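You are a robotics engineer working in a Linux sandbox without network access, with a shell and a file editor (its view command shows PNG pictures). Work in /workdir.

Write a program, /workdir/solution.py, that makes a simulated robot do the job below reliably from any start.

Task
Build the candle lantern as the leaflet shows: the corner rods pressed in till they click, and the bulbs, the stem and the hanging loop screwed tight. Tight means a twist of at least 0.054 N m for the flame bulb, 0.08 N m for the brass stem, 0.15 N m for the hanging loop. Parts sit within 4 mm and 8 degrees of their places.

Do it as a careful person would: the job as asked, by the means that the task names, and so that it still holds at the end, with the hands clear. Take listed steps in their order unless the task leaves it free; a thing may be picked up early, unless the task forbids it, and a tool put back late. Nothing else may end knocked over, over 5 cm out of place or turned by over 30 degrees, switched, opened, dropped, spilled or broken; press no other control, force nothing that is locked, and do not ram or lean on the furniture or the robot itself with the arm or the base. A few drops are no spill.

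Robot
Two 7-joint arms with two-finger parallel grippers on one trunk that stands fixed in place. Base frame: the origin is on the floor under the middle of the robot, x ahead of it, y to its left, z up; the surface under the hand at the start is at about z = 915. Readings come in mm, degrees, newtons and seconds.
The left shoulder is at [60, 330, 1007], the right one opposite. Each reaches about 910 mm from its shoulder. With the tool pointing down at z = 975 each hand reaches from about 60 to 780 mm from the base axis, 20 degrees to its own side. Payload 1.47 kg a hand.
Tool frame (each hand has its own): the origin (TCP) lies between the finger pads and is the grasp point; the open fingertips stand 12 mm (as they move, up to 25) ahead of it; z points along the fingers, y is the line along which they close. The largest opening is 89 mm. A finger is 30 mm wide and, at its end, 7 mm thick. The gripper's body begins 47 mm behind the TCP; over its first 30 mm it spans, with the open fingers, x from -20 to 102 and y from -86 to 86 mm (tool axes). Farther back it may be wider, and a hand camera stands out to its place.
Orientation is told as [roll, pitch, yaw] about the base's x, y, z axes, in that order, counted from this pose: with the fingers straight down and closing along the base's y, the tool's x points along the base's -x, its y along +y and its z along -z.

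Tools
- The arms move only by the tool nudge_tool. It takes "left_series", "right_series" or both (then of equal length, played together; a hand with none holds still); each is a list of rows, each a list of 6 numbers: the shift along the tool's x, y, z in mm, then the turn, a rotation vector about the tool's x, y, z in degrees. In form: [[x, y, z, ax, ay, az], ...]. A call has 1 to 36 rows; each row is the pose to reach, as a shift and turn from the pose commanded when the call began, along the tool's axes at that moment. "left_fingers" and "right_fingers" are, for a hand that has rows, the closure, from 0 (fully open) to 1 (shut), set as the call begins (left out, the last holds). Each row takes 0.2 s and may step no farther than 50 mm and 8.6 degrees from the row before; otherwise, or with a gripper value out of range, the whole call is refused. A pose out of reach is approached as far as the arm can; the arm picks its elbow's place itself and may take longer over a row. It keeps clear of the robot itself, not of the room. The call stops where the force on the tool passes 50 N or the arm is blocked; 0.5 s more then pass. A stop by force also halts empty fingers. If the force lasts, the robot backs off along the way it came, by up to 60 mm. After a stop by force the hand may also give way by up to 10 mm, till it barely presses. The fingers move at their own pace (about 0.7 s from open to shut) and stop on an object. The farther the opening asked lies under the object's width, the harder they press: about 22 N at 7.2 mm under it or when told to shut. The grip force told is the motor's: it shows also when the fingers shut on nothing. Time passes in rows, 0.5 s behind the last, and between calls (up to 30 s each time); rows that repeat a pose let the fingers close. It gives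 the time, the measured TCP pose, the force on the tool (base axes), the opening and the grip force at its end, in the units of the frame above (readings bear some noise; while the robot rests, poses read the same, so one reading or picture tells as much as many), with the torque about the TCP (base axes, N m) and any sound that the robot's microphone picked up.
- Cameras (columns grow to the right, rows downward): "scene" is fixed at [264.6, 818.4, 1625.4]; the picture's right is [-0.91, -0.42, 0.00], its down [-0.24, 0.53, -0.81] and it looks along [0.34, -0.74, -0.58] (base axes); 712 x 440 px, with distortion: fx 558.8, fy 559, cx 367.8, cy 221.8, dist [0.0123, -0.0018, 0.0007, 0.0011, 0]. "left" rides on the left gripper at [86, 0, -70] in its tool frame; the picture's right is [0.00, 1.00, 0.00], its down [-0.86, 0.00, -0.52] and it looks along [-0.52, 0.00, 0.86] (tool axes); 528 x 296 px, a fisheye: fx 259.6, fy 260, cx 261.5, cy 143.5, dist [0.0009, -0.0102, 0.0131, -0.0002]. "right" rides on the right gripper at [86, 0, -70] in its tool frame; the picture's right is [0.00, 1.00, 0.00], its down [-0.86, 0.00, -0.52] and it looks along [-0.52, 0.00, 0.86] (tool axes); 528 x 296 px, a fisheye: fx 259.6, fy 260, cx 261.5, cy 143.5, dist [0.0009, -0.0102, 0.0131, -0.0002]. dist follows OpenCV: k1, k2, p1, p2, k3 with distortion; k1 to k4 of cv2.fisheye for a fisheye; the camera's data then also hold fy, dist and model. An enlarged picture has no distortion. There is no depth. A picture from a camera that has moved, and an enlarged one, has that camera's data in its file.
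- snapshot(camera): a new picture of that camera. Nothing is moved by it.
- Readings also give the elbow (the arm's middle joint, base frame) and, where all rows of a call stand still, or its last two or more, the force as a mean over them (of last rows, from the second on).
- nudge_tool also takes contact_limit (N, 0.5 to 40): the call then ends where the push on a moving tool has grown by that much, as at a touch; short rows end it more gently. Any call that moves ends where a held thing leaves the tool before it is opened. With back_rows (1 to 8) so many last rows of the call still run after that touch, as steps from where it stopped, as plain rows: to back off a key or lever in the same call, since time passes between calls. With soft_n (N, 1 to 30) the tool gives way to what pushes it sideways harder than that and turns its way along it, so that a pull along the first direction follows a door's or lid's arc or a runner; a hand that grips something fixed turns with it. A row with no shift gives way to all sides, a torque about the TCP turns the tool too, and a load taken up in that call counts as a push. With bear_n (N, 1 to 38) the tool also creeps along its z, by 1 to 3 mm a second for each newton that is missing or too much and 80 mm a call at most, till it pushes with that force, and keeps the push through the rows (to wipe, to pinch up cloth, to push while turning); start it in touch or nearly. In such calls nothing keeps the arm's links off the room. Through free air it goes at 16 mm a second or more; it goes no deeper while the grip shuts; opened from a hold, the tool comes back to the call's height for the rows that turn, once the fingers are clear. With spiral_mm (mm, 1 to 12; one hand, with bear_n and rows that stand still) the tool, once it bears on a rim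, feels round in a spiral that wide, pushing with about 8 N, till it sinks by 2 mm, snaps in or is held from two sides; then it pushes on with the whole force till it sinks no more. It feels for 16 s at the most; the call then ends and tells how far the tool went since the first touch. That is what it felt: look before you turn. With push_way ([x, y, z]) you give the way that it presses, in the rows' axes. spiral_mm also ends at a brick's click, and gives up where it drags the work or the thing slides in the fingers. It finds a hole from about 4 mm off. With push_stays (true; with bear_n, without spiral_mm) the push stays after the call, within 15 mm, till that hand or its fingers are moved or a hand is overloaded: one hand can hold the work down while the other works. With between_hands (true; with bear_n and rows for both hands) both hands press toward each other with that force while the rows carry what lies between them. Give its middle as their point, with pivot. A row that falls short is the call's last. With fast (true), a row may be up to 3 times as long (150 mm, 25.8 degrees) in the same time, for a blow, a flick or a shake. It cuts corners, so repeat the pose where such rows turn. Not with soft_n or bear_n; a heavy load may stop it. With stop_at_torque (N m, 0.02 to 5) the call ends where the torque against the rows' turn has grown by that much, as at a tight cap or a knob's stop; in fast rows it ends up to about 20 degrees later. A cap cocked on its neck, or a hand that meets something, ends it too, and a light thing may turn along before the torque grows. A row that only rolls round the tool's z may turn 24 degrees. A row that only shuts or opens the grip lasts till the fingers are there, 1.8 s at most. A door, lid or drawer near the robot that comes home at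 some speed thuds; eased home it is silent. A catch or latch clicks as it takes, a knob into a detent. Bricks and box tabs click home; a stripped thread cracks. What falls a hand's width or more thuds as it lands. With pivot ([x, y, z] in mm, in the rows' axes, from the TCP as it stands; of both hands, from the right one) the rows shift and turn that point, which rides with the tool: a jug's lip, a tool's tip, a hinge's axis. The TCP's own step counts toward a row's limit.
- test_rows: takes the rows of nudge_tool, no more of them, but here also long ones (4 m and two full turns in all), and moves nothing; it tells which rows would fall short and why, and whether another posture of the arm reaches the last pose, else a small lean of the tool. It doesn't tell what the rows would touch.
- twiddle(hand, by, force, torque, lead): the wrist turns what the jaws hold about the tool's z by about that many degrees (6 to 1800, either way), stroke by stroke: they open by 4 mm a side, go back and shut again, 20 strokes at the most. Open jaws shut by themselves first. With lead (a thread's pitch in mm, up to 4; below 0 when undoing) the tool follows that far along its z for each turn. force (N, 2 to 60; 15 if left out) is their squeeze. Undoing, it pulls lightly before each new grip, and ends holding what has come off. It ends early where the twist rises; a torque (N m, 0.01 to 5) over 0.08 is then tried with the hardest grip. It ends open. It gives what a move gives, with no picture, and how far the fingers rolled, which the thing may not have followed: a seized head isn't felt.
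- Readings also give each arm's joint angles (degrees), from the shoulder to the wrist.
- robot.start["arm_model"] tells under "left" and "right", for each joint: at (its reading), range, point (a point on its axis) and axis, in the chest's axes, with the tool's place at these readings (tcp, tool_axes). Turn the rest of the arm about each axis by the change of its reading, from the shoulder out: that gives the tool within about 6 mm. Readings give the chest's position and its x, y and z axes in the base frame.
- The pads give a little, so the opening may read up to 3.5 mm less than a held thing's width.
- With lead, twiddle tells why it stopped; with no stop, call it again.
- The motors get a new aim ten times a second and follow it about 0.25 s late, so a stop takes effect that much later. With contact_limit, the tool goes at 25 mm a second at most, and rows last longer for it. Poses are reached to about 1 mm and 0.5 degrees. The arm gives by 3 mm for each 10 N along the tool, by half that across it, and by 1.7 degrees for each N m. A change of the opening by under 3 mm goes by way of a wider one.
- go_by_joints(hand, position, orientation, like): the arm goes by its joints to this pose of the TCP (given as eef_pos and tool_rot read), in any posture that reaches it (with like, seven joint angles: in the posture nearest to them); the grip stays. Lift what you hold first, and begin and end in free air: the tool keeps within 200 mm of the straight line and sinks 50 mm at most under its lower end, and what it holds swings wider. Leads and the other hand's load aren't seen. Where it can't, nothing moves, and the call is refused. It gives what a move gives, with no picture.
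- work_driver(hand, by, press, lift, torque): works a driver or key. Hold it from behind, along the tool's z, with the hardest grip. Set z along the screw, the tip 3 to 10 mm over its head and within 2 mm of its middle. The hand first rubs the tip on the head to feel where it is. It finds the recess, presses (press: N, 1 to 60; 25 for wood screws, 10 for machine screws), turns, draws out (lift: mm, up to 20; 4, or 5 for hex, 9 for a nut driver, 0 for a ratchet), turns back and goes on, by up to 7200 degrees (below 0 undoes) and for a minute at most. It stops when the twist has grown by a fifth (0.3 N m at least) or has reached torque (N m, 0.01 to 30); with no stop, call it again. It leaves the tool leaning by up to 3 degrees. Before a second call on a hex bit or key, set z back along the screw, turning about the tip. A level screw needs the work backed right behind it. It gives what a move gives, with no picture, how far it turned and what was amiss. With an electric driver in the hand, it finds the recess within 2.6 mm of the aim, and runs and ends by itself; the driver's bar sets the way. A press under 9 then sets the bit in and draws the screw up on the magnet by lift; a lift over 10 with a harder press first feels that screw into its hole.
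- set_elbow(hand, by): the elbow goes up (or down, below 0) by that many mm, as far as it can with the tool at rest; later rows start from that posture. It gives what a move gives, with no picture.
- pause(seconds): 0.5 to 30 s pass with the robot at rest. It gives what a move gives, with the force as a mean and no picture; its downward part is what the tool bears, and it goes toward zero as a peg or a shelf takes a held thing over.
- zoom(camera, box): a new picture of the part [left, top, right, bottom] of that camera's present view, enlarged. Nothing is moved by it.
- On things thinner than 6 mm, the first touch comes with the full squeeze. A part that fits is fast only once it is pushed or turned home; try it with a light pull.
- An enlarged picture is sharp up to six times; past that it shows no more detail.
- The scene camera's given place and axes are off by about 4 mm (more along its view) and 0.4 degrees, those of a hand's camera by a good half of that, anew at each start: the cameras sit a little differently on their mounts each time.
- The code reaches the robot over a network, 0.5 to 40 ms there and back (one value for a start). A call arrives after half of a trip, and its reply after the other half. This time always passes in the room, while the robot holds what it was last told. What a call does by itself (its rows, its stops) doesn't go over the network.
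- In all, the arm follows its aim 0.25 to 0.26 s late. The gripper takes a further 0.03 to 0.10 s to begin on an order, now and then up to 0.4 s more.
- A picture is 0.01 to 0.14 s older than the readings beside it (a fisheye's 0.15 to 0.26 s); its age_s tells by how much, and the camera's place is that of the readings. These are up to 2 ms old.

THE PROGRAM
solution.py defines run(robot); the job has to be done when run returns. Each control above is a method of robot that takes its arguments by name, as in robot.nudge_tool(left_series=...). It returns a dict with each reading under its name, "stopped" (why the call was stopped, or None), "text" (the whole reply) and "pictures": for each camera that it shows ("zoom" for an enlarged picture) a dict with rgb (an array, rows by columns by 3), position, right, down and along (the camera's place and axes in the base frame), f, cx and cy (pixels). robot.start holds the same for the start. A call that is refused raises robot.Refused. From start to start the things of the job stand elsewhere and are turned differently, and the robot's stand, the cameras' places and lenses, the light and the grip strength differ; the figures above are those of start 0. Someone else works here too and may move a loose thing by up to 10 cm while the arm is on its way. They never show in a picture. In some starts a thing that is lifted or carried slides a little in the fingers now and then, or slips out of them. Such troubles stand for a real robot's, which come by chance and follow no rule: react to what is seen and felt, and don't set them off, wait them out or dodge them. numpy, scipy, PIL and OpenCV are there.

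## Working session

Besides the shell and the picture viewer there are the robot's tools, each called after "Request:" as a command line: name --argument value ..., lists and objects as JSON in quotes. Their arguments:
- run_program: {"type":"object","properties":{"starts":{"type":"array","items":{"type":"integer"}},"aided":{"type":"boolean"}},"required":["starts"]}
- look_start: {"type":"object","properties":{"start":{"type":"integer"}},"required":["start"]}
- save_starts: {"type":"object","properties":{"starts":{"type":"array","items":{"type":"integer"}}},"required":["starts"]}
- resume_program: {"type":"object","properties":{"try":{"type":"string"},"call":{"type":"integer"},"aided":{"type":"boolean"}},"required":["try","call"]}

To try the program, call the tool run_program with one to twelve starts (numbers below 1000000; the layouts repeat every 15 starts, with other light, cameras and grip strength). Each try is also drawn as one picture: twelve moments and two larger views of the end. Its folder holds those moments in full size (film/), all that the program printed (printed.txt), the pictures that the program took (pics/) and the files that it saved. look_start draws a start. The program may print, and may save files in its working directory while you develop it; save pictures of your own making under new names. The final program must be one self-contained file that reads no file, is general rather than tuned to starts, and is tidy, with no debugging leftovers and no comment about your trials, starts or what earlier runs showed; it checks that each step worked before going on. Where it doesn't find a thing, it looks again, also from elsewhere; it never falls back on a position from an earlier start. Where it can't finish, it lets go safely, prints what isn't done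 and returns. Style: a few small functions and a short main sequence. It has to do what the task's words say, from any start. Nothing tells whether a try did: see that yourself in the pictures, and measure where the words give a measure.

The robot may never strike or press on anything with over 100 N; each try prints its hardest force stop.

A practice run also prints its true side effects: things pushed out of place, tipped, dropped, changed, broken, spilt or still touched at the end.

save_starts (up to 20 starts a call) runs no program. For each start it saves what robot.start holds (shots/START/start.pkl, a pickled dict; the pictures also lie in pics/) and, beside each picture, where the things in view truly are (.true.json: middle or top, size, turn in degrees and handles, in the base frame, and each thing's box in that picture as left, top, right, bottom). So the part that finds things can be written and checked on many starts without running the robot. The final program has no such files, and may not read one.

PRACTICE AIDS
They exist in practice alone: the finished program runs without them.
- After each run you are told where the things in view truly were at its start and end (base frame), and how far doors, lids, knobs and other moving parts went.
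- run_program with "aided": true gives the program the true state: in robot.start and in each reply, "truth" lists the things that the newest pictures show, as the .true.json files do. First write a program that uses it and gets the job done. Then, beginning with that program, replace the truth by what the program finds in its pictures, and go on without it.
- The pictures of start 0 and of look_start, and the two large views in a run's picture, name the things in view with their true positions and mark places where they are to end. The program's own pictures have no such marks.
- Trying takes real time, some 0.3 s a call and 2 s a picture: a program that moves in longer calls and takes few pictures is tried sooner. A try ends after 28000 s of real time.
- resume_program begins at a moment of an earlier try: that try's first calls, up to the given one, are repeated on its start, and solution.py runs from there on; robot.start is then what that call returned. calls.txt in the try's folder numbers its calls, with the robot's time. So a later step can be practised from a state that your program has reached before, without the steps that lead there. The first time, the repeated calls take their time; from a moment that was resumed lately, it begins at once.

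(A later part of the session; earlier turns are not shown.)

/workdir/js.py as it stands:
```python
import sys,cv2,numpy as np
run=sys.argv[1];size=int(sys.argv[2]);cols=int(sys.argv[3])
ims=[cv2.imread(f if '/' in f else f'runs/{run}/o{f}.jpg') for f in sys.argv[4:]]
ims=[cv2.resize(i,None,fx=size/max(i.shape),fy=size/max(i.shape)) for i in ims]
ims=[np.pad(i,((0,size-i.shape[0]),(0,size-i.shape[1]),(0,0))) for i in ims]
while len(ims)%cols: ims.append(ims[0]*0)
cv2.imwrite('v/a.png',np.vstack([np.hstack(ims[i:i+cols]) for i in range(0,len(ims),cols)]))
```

```bash
cd /workdir && sed -n '/plan top frame/,$p' runs/020_start46/log.txt | cut -c1-220; echo; sed -n '/plan spacer/,/158 320s/p' runs/020_start52/log.txt | cut -c1-220
```

```text
392 958s plan top frame 32.1 left 0 0 <431.4,354.0,0.0 y2.8 l0.0>
394 961s locate top frame <433.0,355.8,0.3 y2.5 l0.0> 0.57 [1.65 1.79]
397 964s  at grasp 0 [-1 -0.4 -0.3]
398 965s took top frame left 0 o 27.8 g 26.4 [-0.23 -0.57 77.5]
402 970s  slid? 0.69 0.7 [-0.85 1 -0.2 0.24 0.83 -0.04]
402 970s load top frame [-0.81 0.98 -0.21 0.22 0.79 -0.05] 0.69
402 970s host base <390.9,135.3,-1.8 y1.4 l0.3> 0.71 [-0.64 0.72 -0.6 -0.11 0.11 -0.13]
404 974s  down [-0.28 -0.25 2.31] [-0.5 -0.6 -3.2]
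405 976s  bear [-0.48 -0.55 1.91] [-1.4 0.5 10.6]
408 979s check top frame [-0.3 -0.06 2.08 0.36 -0.3 0.08] 0.76
408 979s plan rosette 30.4 left 315 0 <559.3,304.7,0.5 y43.8 l0.0>
410 982s locate rosette <559.7,304.1,0.2 y41.6 l0.0> 0.9 [0.45 -0.64]
413 986s  at grasp -2.5 [-0.2 -0.7 1.4]
415 988s took rosette left 0 o 36.1 g 25.9 [-0.55 0.04 25.4]
419 992s load rosette [0.31 1.09 -0.92 0.3 0.24 -0.01] 0.85
419 992s host base <391.7,134.3,-0.2 y1.5 l0.1> 0.69 [0.84 -1 1.65 -0.17 -0.31 0.07]
422 997s  down [0.03 -0.14 0.67] [-0.1 0.6 -0.2]
425 999s check rosette [0.99 -0.69 2.37 -0.38 0.06 -0.34] 0.83
425 999s plan loop 30.2 left 0 0 <312.6,-81.9,0.0 y-23.3 l0.0>
428 1003s locate loop <313.2,-85.1,-0.2 y-30.3 l0.0> 0.85 [0.61 -3.23]
430 1006s  at grasp -0.4 [0.3 -0.2 -0.9]
431 1007s took loop left 0 o 6.4 g 27.3 [0.3 0.02 46]
435 1011s load loop [-0.39 0.8 -0.13 -0.09 -0.68 -0.01] 0.78
435 1011s host base <391.7,135.6,-0.4 y1.5 l0.2> 0.68 [0.04 1.3 -0.18 0.23 0.06 0.03]
437 1015s  down [-1.04 -0.29 -0.06] [-0.3 -0.1 0]
440 1017s check loop [-1.74 -0.15 -0.92 0.6 0.08 1.45] 0.88
442 1018s host base <391.6,135.1,-0.4 y1.5 l0.2> 0.73 [-0.15 -0.52 -0.02 -0.03 0.02 -0.04]
447 1029s stroke None 0 <391.1,134.2,283.0 y-110.6 l179.9> [-3.1 1.5 3.3] [0.02 0.05 0.02]
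452 1043s stroke None 112 <391.5,135.2,280.9 y-110.7 l179.8> [-2.5 4.5 4.1] [0.06 0.09 0.02]
456 1056s stroke None 292 <391.8,136.0,278.5 y-110.4 l179.8> [-0.3 5.2 2] [-0.04 0.04 0.04]
460 1070s stroke None 472 <392.0,135.9,276.9 y-110.1 l179.8> [-2.3 5.7 4] [0 0.11 0.04]
465 1084s stroke None 652 <392.3,136.0,276.8 y-110.4 l179.9> [-4.1 6.6 3.6] [0.09 0.18 0.05]
469 1097s stroke None 832 <393.2,136.1,276.6 y-110.2 l179.9> [-3.5 6.7 2.5] [0.04 0.04 0.02]
474 1112s stroke None 1012 <393.5,134.7,276.4 y-110.6 l179.8> [-4.2 6.7 2.4] [0.19 0.23 0]
478 1125s stroke None 1192 <394.3,135.2,276.3 y-110.5 l179.9> [-1.9 6.9 2.3] [0.14 0.22 0]
482 1135s    ! nudge_tool stopped in row 10 (left hand): the torque grew by the amount asked; the commanded pose is now the measured one
482 1135s stroke stopped in row 10 (left hand): the torque grew by the amount 1372 <393.4,136.7,274.8 y26.4 l179.9> [-0.8 1.6 0] [0.01 0 -0.01]
490 1143s   twist -0 <393.3,136.6,274.8 y26.4 l179.8> 6.5 [-1.6 2.8 0.4]
499 1152s   twist 0.05 <393.3,136.7,274.8 y24.6 l179.8> 6.5 [-0.6 2.9 0]
508 1161s   twist 0.06 <393.3,136.8,274.8 y22.9 l179.7> 6.5 [-2 3.7 0.3]
517 1170s   twist 0.07 <393.3,136.9,274.8 y20.6 l179.7> 6.5 [-2.4 3.4 0]
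526 1178s   twist 0.06 <393.3,137.0,274.8 y18.6 l179.7> 6.5 [-1.6 3.5 0]
535 1187s   twist 0.06 <393.3,137.1,274.8 y16.8 l179.7> 6.5 [-1.4 3.2 -0.3]
544 1196s   twist 0.07 <392.9,137.2,274.9 y14.6 l179.7> 6.5 [-1.7 2.9 -0.2]
553 1204s   twist 0.08 <393.1,137.2,274.9 y12.7 l179.6> 6.5 [-4.3 5.1 1]
562 1213s   twist 0.07 <393.0,137.4,274.9 y10.7 l179.6> 6.5 [-2 4.3 0.7]
571 1222s   twist 0.09 <393.0,137.3,274.9 y8.8 l179.8> 6.5 [-3.1 6.1 0.5]
580 1231s   twist 0.08 <393.2,137.4,274.9 y6.8 l179.6> 6.5 [-3.6 4.4 0.1]
589 1239s   twist 0.08 <393.3,137.5,274.9 y4.8 l179.6> 6.5 [-2.3 5.4 0.3]
598 1248s   twist 0.07 <393.3,137.6,274.9 y2.8 l179.6> 6.5 [-0.4 4.4 0.7]
607 1257s   twist 0.08 <393.3,137.6,274.9 y1.1 l179.6> 6.5 [-0.9 4.9 -0.8]
616 1266s   twist 0.08 <393.4,137.7,274.9 y-1.2 l179.7> 6.5 [0 4 0.1]
625 1274s   twist 0.09 <393.4,137.8,274.9 y-3.0 l179.6> 6.5 [-1 4.4 0.3]
634 1283s   twist 0.08 <393.7,137.7,275.1 y-5.2 l179.6> 6.5 [-2.8 5.1 0.5]
643 1292s   twist 0.1 <393.7,137.9,275.1 y-7.2 l179.6> 6.5 [-0.2 5.1 0.2]
652 1301s   twist 0.09 <393.7,137.9,275.1 y-9.2 l179.6> 6.5 [0.2 4.3 0.2]
661 1309s   twist 0.09 <393.8,138.0,275.1 y-11.1 l179.6> 6.5 [-0.2 5 0.8]
664 1312s    ! nudge_tool stopped in row 2 (left hand): the torque grew by the amount asked; the commanded pose is now the measured one
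664 1312s stroke stopped in row 2 (left hand): the torque grew by the amount  1455 <393.8,138.2,275.1 y-14.9 l179.6> [0.1 2 0.3] [-0.07 0.01 -0.09]
672 1320s   twist -0.03 <393.9,138.4,274.9 y-14.7 l179.6> 6.5 [-1.1 1.3 0.2]
681 1328s   twist 0.07 <394.0,138.6,274.9 y-16.6 l179.7> 6.5 [0.6 -0.3 -0.1]
690 1337s   twist 0.07 <394.0,138.7,274.8 y-18.6 l179.7> 6.5 [-0.8 0.8 -0.1]
699 1346s   twist 0.1 <394.0,138.7,274.8 y-20.5 l179.7> 6.5 [1.1 3 -0.3]
708 1355s   twist 0.11 <394.0,138.8,274.8 y-22.6 l179.7> 6.5 [1.5 1.8 -0.6]
717 1363s   twist 0.09 <394.0,138.8,274.8 y-24.7 l179.7> 6.5 [0.6 2.4 -1]
726 1372s   twist 0.08 <394.0,138.9,274.8 y-26.5 l179.7> 6.5 [2.4 2.9 0.4]
735 1381s   twist 0.1 <394.1,138.8,274.8 y-28.5 l179.7> 6.5 [1.3 2.7 -0.4]
744 1390s   twist 0.11 <394.1,138.9,274.8 y-30.5 l179.7> 6.5 [1.7 2 0.2]
753 1398s   twist 0.12 <394.1,139.0,274.8 y-32.5 l179.7> 6.5 [1 3 -0.5]
762 1407s   twist 0.12 <394.1,139.1,274.7 y-34.4 l179.7> 6.5 [2.9 2.9 -0.3]
771 1416s   twist 0.13 <394.4,139.1,274.8 y-36.6 l179.6> 6.5 [-1.3 4.9 -0.3]
780 1424s   twist 0.13 <394.3,139.2,274.8 y-38.4 l179.6> 6.5 [1.7 3.2 -0.4]
789 1433s   twist 0.12 <394.3,139.3,274.7 y-40.5 l179.7> 6.5 [1 2 0.4]
798 1442s   twist 0.14 <394.3,139.6,274.6 y-42.4 l179.6> 6.5 [1.7 2.6 0.8]
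807 1451s   twist 0.13 <394.4,139.8,274.6 y-44.5 l179.7> 6.5 [1.9 2.3 -0.2]
816 1459s   twist 0.15 <394.4,139.7,274.6 y-46.5 l179.6> 6.5 [2.9 3.4 1.4]
825 1468s   twist 0.16 <394.5,139.8,274.6 y-48.4 l179.6> 6.5 [2.5 4.3 -1.1]
834 1477s   twist 0.13 <394.5,139.8,274.7 y-50.3 l179.6> 6.5 [2.5 4.2 0.3]
843 1486s   twist 0.17 <394.6,139.8,274.7 y-52.2 l179.5> 6.5 [3.5 3.5 0.4]
846 1488s    ! nudge_tool stopped in row 2 (left hand): the torque grew by the amount asked; the commanded pose is now the measured one
846 1488s stroke stopped in row 2 (left hand): the torque grew by the amount  1496 <394.8,139.9,274.7 y-56.2 l179.6> [0 0.6 0.3] [0 0.02 -0.19]
854 1496s   twist -0.07 <394.8,140.1,274.7 y-55.8 l179.7> 6.5 [-2.1 -0.3 -0.1]
863 1505s   twist 0.14 <394.9,140.2,274.7 y-57.6 l179.7> 6.5 [0.7 0 -0.1]
872 1514s   twist 0.12 <395.1,140.0,274.7 y-59.4 l179.8> 6.5 [-0.1 0.4 -1.3]
881 1522s   twist 0.14 <395.1,139.9,274.8 y-61.5 l179.6> 6.5 [2.9 2.3 0]
890 1531s   twist 0.14 <395.2,140.1,274.8 y-63.4 l179.7> 6.5 [1 -0.3 0.2]
899 1540s   twist 0.16 <395.2,140.0,274.8 y-65.2 l179.8> 6.5 [2.4 3.6 -0.1]
908 1548s   twist 0.19 <395.5,139.9,274.8 y-67.6 l179.5> 6.5 [2.4 2.8 -0.2]
917 1557s   twist 0.17 <395.5,139.9,274.8 y-69.4 l179.5> 6.5 [2.4 1.7 0]
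926 1566s   twist 0.18 <395.6,139.9,274.8 y-71.4 l179.5> 6.5 [2.3 3.2 -0.5]
935 1575s   twist 0.19 <395.2,140.0,274.9 y-73.4 l179.6> 6.5 [4.3 1 -0.1]
944 1583s   twist 0.2 <395.2,140.0,274.9 y-75.4 l179.5> 6.5 [3.8 1.7 -0.3]
953 1592s   twist 0.18 <395.4,140.0,274.9 y-77.3 l179.6> 6.5 [2.5 2.8 -0.6]
962 1601s   twist 0.2 <395.5,140.0,274.9 y-79.5 l179.6> 6.2 [1.9 2.7 -0.5]
971 1610s   twist 0.2 <395.5,140.1,274.9 y-81.2 l179.7> 6.7 [3.8 1.3 0]
980 1618s   twist 0.21 <395.6,140.0,274.9 y-83.3 l179.6> 6.3 [4.5 1.4 -0.6]
981 1620s tight loop True [1525.5]

111 233s plan spacer 32.3 right 60 0 <343.1,176.6,0.0 y1.5 l0.0>
115 242s locate spacer <342.0,178.7,0.7 y1.7 l0.0> 0.98 [-1.08 2.13]
119 246s  at grasp -1.2 [-0.1 0.2 0.1]
120 247s took spacer right 0 o 27.7 g 23.3 [-0.44 -0.18 28.1]
124 253s  slid? 0.24 0.4 [-12.4 1 12.1 0.11 4.98 0.19]
124 253s load spacer [-12.4 1 12.1 0.11 4.98 0.19] 0.4
124 253s host base <509.1,41.2,-0.2 y-71.2 l0.0> 0.65 [-2.67 0.78 -0.43 0.05 -0 0.11]
128 258s  down [0.33 0.04 51] [0 -0.8 0.6]
129 262s  bear [-0.47 0.74 39.4] [-1.2 0.1 9.1]
130 266s  bear [-1.27 1.54 35] [-1.5 1.9 11.5]
131 270s  bear [-0.87 1.64 33.6] [-1.8 0.6 10.6]
134 275s  down [1.19 -1.67 13.4] [1.5 -2.5 -0.1]
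135 277s  bear [1.29 -3.07 -7.25] [-2.1 -2.3 10.6]
138 280s check spacer [5.61 3.14 0.06 0.72 -0.93 0.14] 0.13
141 287s check spacer [6.06 2.22 0.62 -0.22 0.36 0.32] 0.21
143 292s check spacer [1.45 1.19 -0.58 0.26 -0.18 -0.3] 0.15
154 310s small [[spacer 1.27 521 11 90] [spacer 0.9 522 11 0]]
158 320s inspect spacer <518.3,22.1,22.0 y96.1 l92.8> 0.71
159 322s plan spacer -1 None 0 0 None
159 322s TROUBLE no hand can take the spacer to its place
167 337s small [[spacer 1.25 521 11 90] [spacer 0.94 520 11 0]]
172 347s inspect spacer <517.9,21.9,22.6 y-166.2 l90.1> 0.95
172 347s plan spacer -1 None 0 0 None
172 347s TROUBLE no hand can take the spacer to its place
180 363s small [[spacer 1.26 521 11 90] [spacer 0.92 520 11 0]]
185 374s inspect spacer <517.6,21.9,22.3 y-158.5 l89.9> 0.96
185 374s plan spacer -1 None 0 0 None
185 374s TROUBLE no hand can take the spacer to its place
193 389s small [[spacer 1.14 519 12 90] [spacer 0.88 519 11 0]]
198 400s inspect spacer <524.7,0.9,22.7 y-60.1 l90.4> 0.95
198 400s plan spacer 40.2 left -179.9 -40 <524.7,0.9,22.7 y-60.1 l90.4>
200 403s locate spacer <525.1,-1.0,23.7 y-60.5 l90.4> 0.9 [0.49 -1.93]
203 407s  at grasp -0.1 [-0.6 -0.1 0.5]
204 408s took spacer left -40 o 27.6 g 23 [1.36 -0.65 25.6]
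208 414s load spacer [-0.19 1.1 -0.95 -0.2 0.17 0.19] 0.98
208 414s host base <509.8,38.0,0.4 y-71.2 l0.1> 0.64 [3.26 -0.42 0.57 -0.09 -0.1 0.01]
210 418s  down [0.4 -0.14 11.2] [-0.3 -0.1 0.9]
211 421s  bear [0.4 -0.14 11.1] [-1.4 -0.2 10.7]
218 428s  down [-0.67 -0.19 43.3] [0.2 -1 -0.5]
219 432s  bear [-0.97 -0.49 11.3] [-2.2 -0.4 12.7]
220 434s  bear [-0.97 -0.49 11.3] [-2.4 -0.6 10.2]
226 442s  down [0.07 0.91 11.5] [0 0.6 0.2]
227 444s  bear [-0.03 1.11 11.3] [-0.6 0.8 12.1]
233 452s  down [-1.11 0.23 11.5] [-1.7 0.6 0.1]
234 454s  bear [-1.11 0.33 11.3] [-1 -0.2 10.7]
239 461s  down [0.11 -1 11.6] [-0.7 -0.7 0.5]
240 463s  bear [0.11 -1 11.4] [-0.8 0.2 11.5]
246 469s  down [-0.47 0.18 46.1] [0.5 1 -0.6]
247 474s  bear [-2.57 1.58 11.2] [-2.3 0.6 9.4]
248 476s  bear [-2.57 1.58 11.2] [-1.7 1 11.3]
254 482s  down [0.37 -1.06 44.5] [1.8 -1.1 1.4]
255 486s  bear [1.07 -1.86 11.4] [-0.4 -1.1 9.7]
256 489s  bear [1.07 -1.86 11.4] [-0.3 -0.3 10.3]
261 494s  down [-0.6 -1.78 43.6] [0.4 -1.1 0.3]
262 498s  bear [-0.4 -2.48 11.2] [-2.4 -1 11.8]
263 501s  bear [-0.4 -2.48 11.2] [-1 -1.1 12.1]
268 506s  down [0.7 0.7 44.7] [0.4 1.3 0]
269 510s  bear [0.1 1.9 11.3] [-0.9 1.4 11.5]
270 513s  bear [0.1 1.9 11.3] [0.6 -0.1 10.5]
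276 520s  down [0.4 0.46 11.3] [-1.5 1.2 0.5]
277 522s  bear [0.4 0.46 11.1] [-1.4 1.2 9.5]
278 524s TROUBLE the spacer did not go into its place
282 532s set down spacer <525.1,-0.2,24.2 y-52.0 l90.4> [0.4 0.6 0.3]
285 536s plan spacer 43 left -179.9 -40 <525.1,-1.0,23.7 y-60.5 l90.4>
287 537s locate spacer <526.7,0.2,23.7 y-60.2 l90.4> 0.98 [1.59 1.19]
290 540s  at grasp -1.1 [-0.2 0 0.5]
293 543s took spacer left -40 o 27.7 g 22.7 [1.3 0.4 25.8]
297 549s load spacer [0.76 1.7 -0.14 -0.06 -0.08 0.07] 0.99
297 549s host base <509.5,38.3,-0.1 y-71.3 l0.3> 0.67 [-0.4 -0.15 -0.46 -0.11 -0.1 -0.02]
300 554s  down [0.07 -0.17 10.2] [-1.1 -0.6 0]
301 556s  bear [-0.03 -0.17 10.1] [-1.2 -1.2 11.9]
306 562s  down [0.4 -0.42 44.3] [-0.2 -2 -0.5]
307 566s  bear [-0.3 -1.12 10.3] [-2.6 0.6 11.7]
308 568s  bear [-0.3 -1.12 10.3] [0.4 -2 11.3]
314 576s  down [0.14 0.48 10.6] [4 -1.8 -0.1]
315 578s  bear [0.24 0.28 10.5] [0.1 1.2 11.7]
320 585s  down [-0.24 -0.51 10.4] [-1.4 0.1 1.2]
321 587s  bear [-0.24 -0.41 10.3] [-1.3 0.3 11.9]
326 593s  down [0.38 -0.94 44.7] [-0.8 -2 0.5]
327 597s  bear [0.08 -1.64 10.5] [0.6 -0.9 9.9]
328 599s  bear [0.18 -1.64 10.5] [-0.9 -0.7 10.2]
333 605s  down [-0.51 0.05 45.2] [-2 1.1 1.5]
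334 609s  bear [-2.11 0.85 10.5] [-0.4 0.2 10.5]
335 612s  bear [-2.11 0.85 10.5] [-1 -0.2 10]
341 618s  down [0.85 0.41 45] [1.1 -1 0.9]
342 622s  bear [2.15 -0.89 10.2] [-0.3 0.6 11.6]
343 624s  bear [2.05 -0.89 10.2] [1 0 9.9]
349 631s  down [0.47 0.09 47] [0.6 0.4 0.3]
350 635s  bear [-0.53 -2.01 42] [2.1 -2.7 0.3]
351 639s  bear [-0.23 -3.51 10.2] [-2.5 -1.2 11]
352 641s  bear [-0.23 -3.51 10.2] [-1.8 0.5 12]
357 647s  down [-0.23 0.07 48.6] [-0.2 -0.3 -1.3]
358 651s  bear [-0.23 1.07 10.4] [-1.5 1.1 11.2]
359 654s  bear [-0.23 1.07 10.4] [-2 1.1 11.5]
364 660s  down [-0.13 -0.77 10.4] [-0.6 -1.2 1]
365 663s  bear [-0.23 -0.87 10.3] [-1.2 -0.8 9.6]
366 664s TROUBLE the spacer did not go into its place
371 673s set down spacer <527.7,0.9,24.1 y-68.2 l90.4> [0.2 0 0.2]
```

```bash
cd /workdir && awk '($1>=116 && $1<=136)||($1>=209 && $1<=212)' runs/020_start52/trace.txt | sed -e 's/J=\[[^]]*\]//' -e 's/nudge_tool//' -e "s/'push_way': \[[^]]*\]//" | cut -c1-240; ls runs/020_start52/*.jpg | head -30; python3 js.py 020_start52 400 3 115_locate 124_load 124_host 200_locate 208_load 208_host
```

```text
116 243.0  right rows=1 {'right_fingers': 0.48953488372093024} p=[343.4, 179.4, 966.5] r=[-0.3, 0.0, -118.3] F=[0.5, 0.0, -0.8] M=[-0.02, -0.03, 0.01] o=44.6 g=0.0  
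117 243.7  right rows=1 {} p=[343.5, 179.0, 966.0] r=[-0.3, 0.0, -118.3] F=[-0.7, 0.1, -0.3] M=[0.01, -0.03, -0.01] o=44.6 g=0.0  
118 244.4  right rows=1 {} p=[342.2, 179.2, 966.0] r=[-0.3, 0.0, -118.3] F=[-0.4, 0.0, -0.2] M=[0.0, 0.02, 0.0] o=44.6 g=0.0  
119 246.0  right rows=5 {'contact_limit': 5} p=[342.5, 179.1, 944.2] r=[-0.3, 0.0, -118.3] F=[-0.1, 0.2, 0.1] M=[-0.01, 0.01, 0.03] o=44.6 g=0.0  
120 247.3  right rows=2 {'right_fingers': 0.7818918918918919} p=[342.3, 179.0, 943.9] r=[0.2, 0.1, -118.3] F=[-0.5, -0.2, -0.1] M=[0.02, -0.01, 0.02] o=27.7 g=23.3  
121 248.7  right rows=4 {} p=[343.1, 180.2, 989.6] r=[0.2, 0.1, -118.3] F=[0.2, -0.5, -0.9] M=[-0.01, 0.02, 0.01] o=27.7 g=23.3  
122 253.1  right rows=19 {} p=[507.6, 37.6, 1036.7] r=[0.2, -0.1, 108.6] F=[0.1, -0.4, -1.7] M=[0.01, 0.03, 0.0] o=27.7 g=23.4  
123 253.1 zoom right rows=0 {'camera': 'right', 'box': [187, 131, 335, 278]} p=[507.6, 37.6, 1036.7] r=[0.2, -0.1, 108.6] F=[0.1, -0.4, -1.7] M=[0.01, 0.03, 0.0] o=27.7 g=23.4  
124 253.1 zoom right rows=0 {'camera': 'right', 'box': [108, 14, 407, 296]} p=[507.6, 37.6, 1036.7] r=[0.2, -0.1, 108.6] F=[0.1, -0.4, -1.7] M=[0.01, 0.03, 0.0] o=27.7 g=23.4  
125 254.5  right rows=1 {} p=[515.1, 26.7, 1028.7] r=[-0.1, -4.9, 108.3] F=[-0.5, 0.3, -0.1] M=[0.02, 0.0, -0.02] o=27.7 g=23.1  
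126 255.2  right rows=1 {} p=[514.0, 27.8, 1028.0] r=[0.0, -4.9, 108.3] F=[0.5, -0.1, -0.2] M=[-0.06, 0.0, -0.01] o=27.7 g=22.4  
127 256.0  right rows=1 {} p=[515.1, 27.4, 1027.6] r=[0.0, -4.9, 108.3] F=[0.4, -0.9, -2.3] M=[0.02, 0.01, 0.03] o=27.7 g=23.4  
128 257.5  right rows=14 {'contact_limit': 5.0} p=[515.2, 27.5, 1013.9] r=[0.0, -4.9, 108.3] F=[0.0, -0.8, 0.6] M=[0.0, -0.01, 0.02] o=27.7 g=23.5  stopped in row 5 (right hand): touch
129 262.2  right rows=21 {'bear_n': 12, , 'soft_n': 2} p=[514.4, 28.2, 1002.3] r=[0.2, -5.6, 108.9] F=[-1.2, 0.1, 9.1] M=[0.14, 0.08, -0.03] o=27.7 g=23.1  
130 266.4  right rows=18 {'bear_n': 12, , 'soft_n': 2} p=[513.6, 29.0, 997.9] r=[0.0, -6.1, 108.6] F=[-1.5, 1.9, 11.5] M=[0.15, -0.02, -0.02] o=27.7 g=23.4  
131 270.1  right rows=16 {'bear_n': 12, , 'soft_n': 2} p=[514.0, 29.1, 996.5] r=[0.1, -6.0, 108.6] F=[-1.8, 0.6, 10.6] M=[0.16, 0.01, 0.01] o=27.7 g=23.1  
132 271.2  right rows=3 {} p=[513.2, 26.9, 1019.0] r=[0.8, -5.4, 108.4] F=[-0.5, -0.2, -0.3] M=[0.01, 0.02, 0.04] o=27.7 g=23.4  
133 271.9  right rows=1 {} p=[515.7, 26.0, 1028.4] r=[0.0, -4.9, 108.5] F=[-0.6, -0.7, -1.9] M=[0.01, 0.01, 0.01] o=27.7 g=22.7  
134 275.0  right rows=14 {'contact_limit': 5.0} p=[516.7, 23.9, 976.3] r=[0.0, -4.9, 108.5] F=[1.5, -2.5, -0.1] M=[0.01, -0.03, 0.02] o=27.7 g=22.9  stopped in row 13 (right hand): touch
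135 277.4  right rows=9 {'bear_n': 12, , 'soft_n': 2} p=[516.8, 22.5, 955.7] r=[-0.4, -5.1, 108.6] F=[-2.1, -2.3, 10.6] M=[-0.05, 0.12, 0.01] o=27.7 g=22.9  
136 279.3  right rows=2 {'right_fingers': 0.5593023255813954} p=[516.8, 22.5, 955.8] r=[-0.5, -5.1, 108.6] F=[0.2, -0.4, -0.1] M=[0.02, -0.03, -0.01] o=39.1 g=0.1  
209 415.3  left rows=1 {} p=[521.0, 47.4, 1006.3] r=[-0.3, -40.2, -146.2] F=[0.3, 0.5, -1.4] M=[-0.01, 0.01, -0.02] o=27.6 g=23.4  
210 418.4  left rows=14 {'contact_limit': 5.0} p=[522.0, 47.1, 952.7] r=[-0.2, -40.2, -146.3] F=[-0.3, -0.1, 0.9] M=[-0.01, 0.0, 0.0] o=27.6 g=23.4  stopped in row 13 (left hand): touch
211 420.6  left rows=8 {'bear_n': 12, , 'soft_n': 2} p=[522.0, 47.1, 952.6] r=[0.1, -40.2, -146.6] F=[-1.4, -0.2, 10.7] M=[0.06, 0.12, 0.03] o=27.6 g=23.5  
212 422.1  left rows=5 {} p=[520.7, 47.2, 1000.7] r=[-0.4, -40.6, -146.2] F=[0.2, -1.5, -0.9] M=[-0.01, 0.02, -0.01] o=27.6 g=22.9  
runs/020_start52/o066_inspect.jpg
runs/020_start52/o068_locate.jpg
runs/020_start52/o082_locate.jpg
runs/020_start52/o084_locate.jpg
runs/020_start52/o095_locate.jpg
runs/020_start52/o097_locate.jpg
runs/020_start52/o111_locate.jpg
runs/020_start52/o115_locate.jpg
runs/020_start52/o124_host.jpg
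runs/020_start52/o124_load.jpg
runs/020_start52/o138_check.jpg
runs/020_start52/o141_check.jpg
runs/020_start52/o143_check.jpg
runs/020_start52/o158_inspect.jpg
runs/020_start52/o172_inspect.jpg
runs/020_start52/o185_inspect.jpg
runs/020_start52/o198_inspect.jpg
runs/020_start52/o200_locate.jpg
runs/020_start52/o208_host.jpg
runs/020_start52/o208_load.jpg
runs/020_start52/o287_locate.jpg
runs/020_start52/o297_host.jpg
runs/020_start52/o297_load.jpg
```

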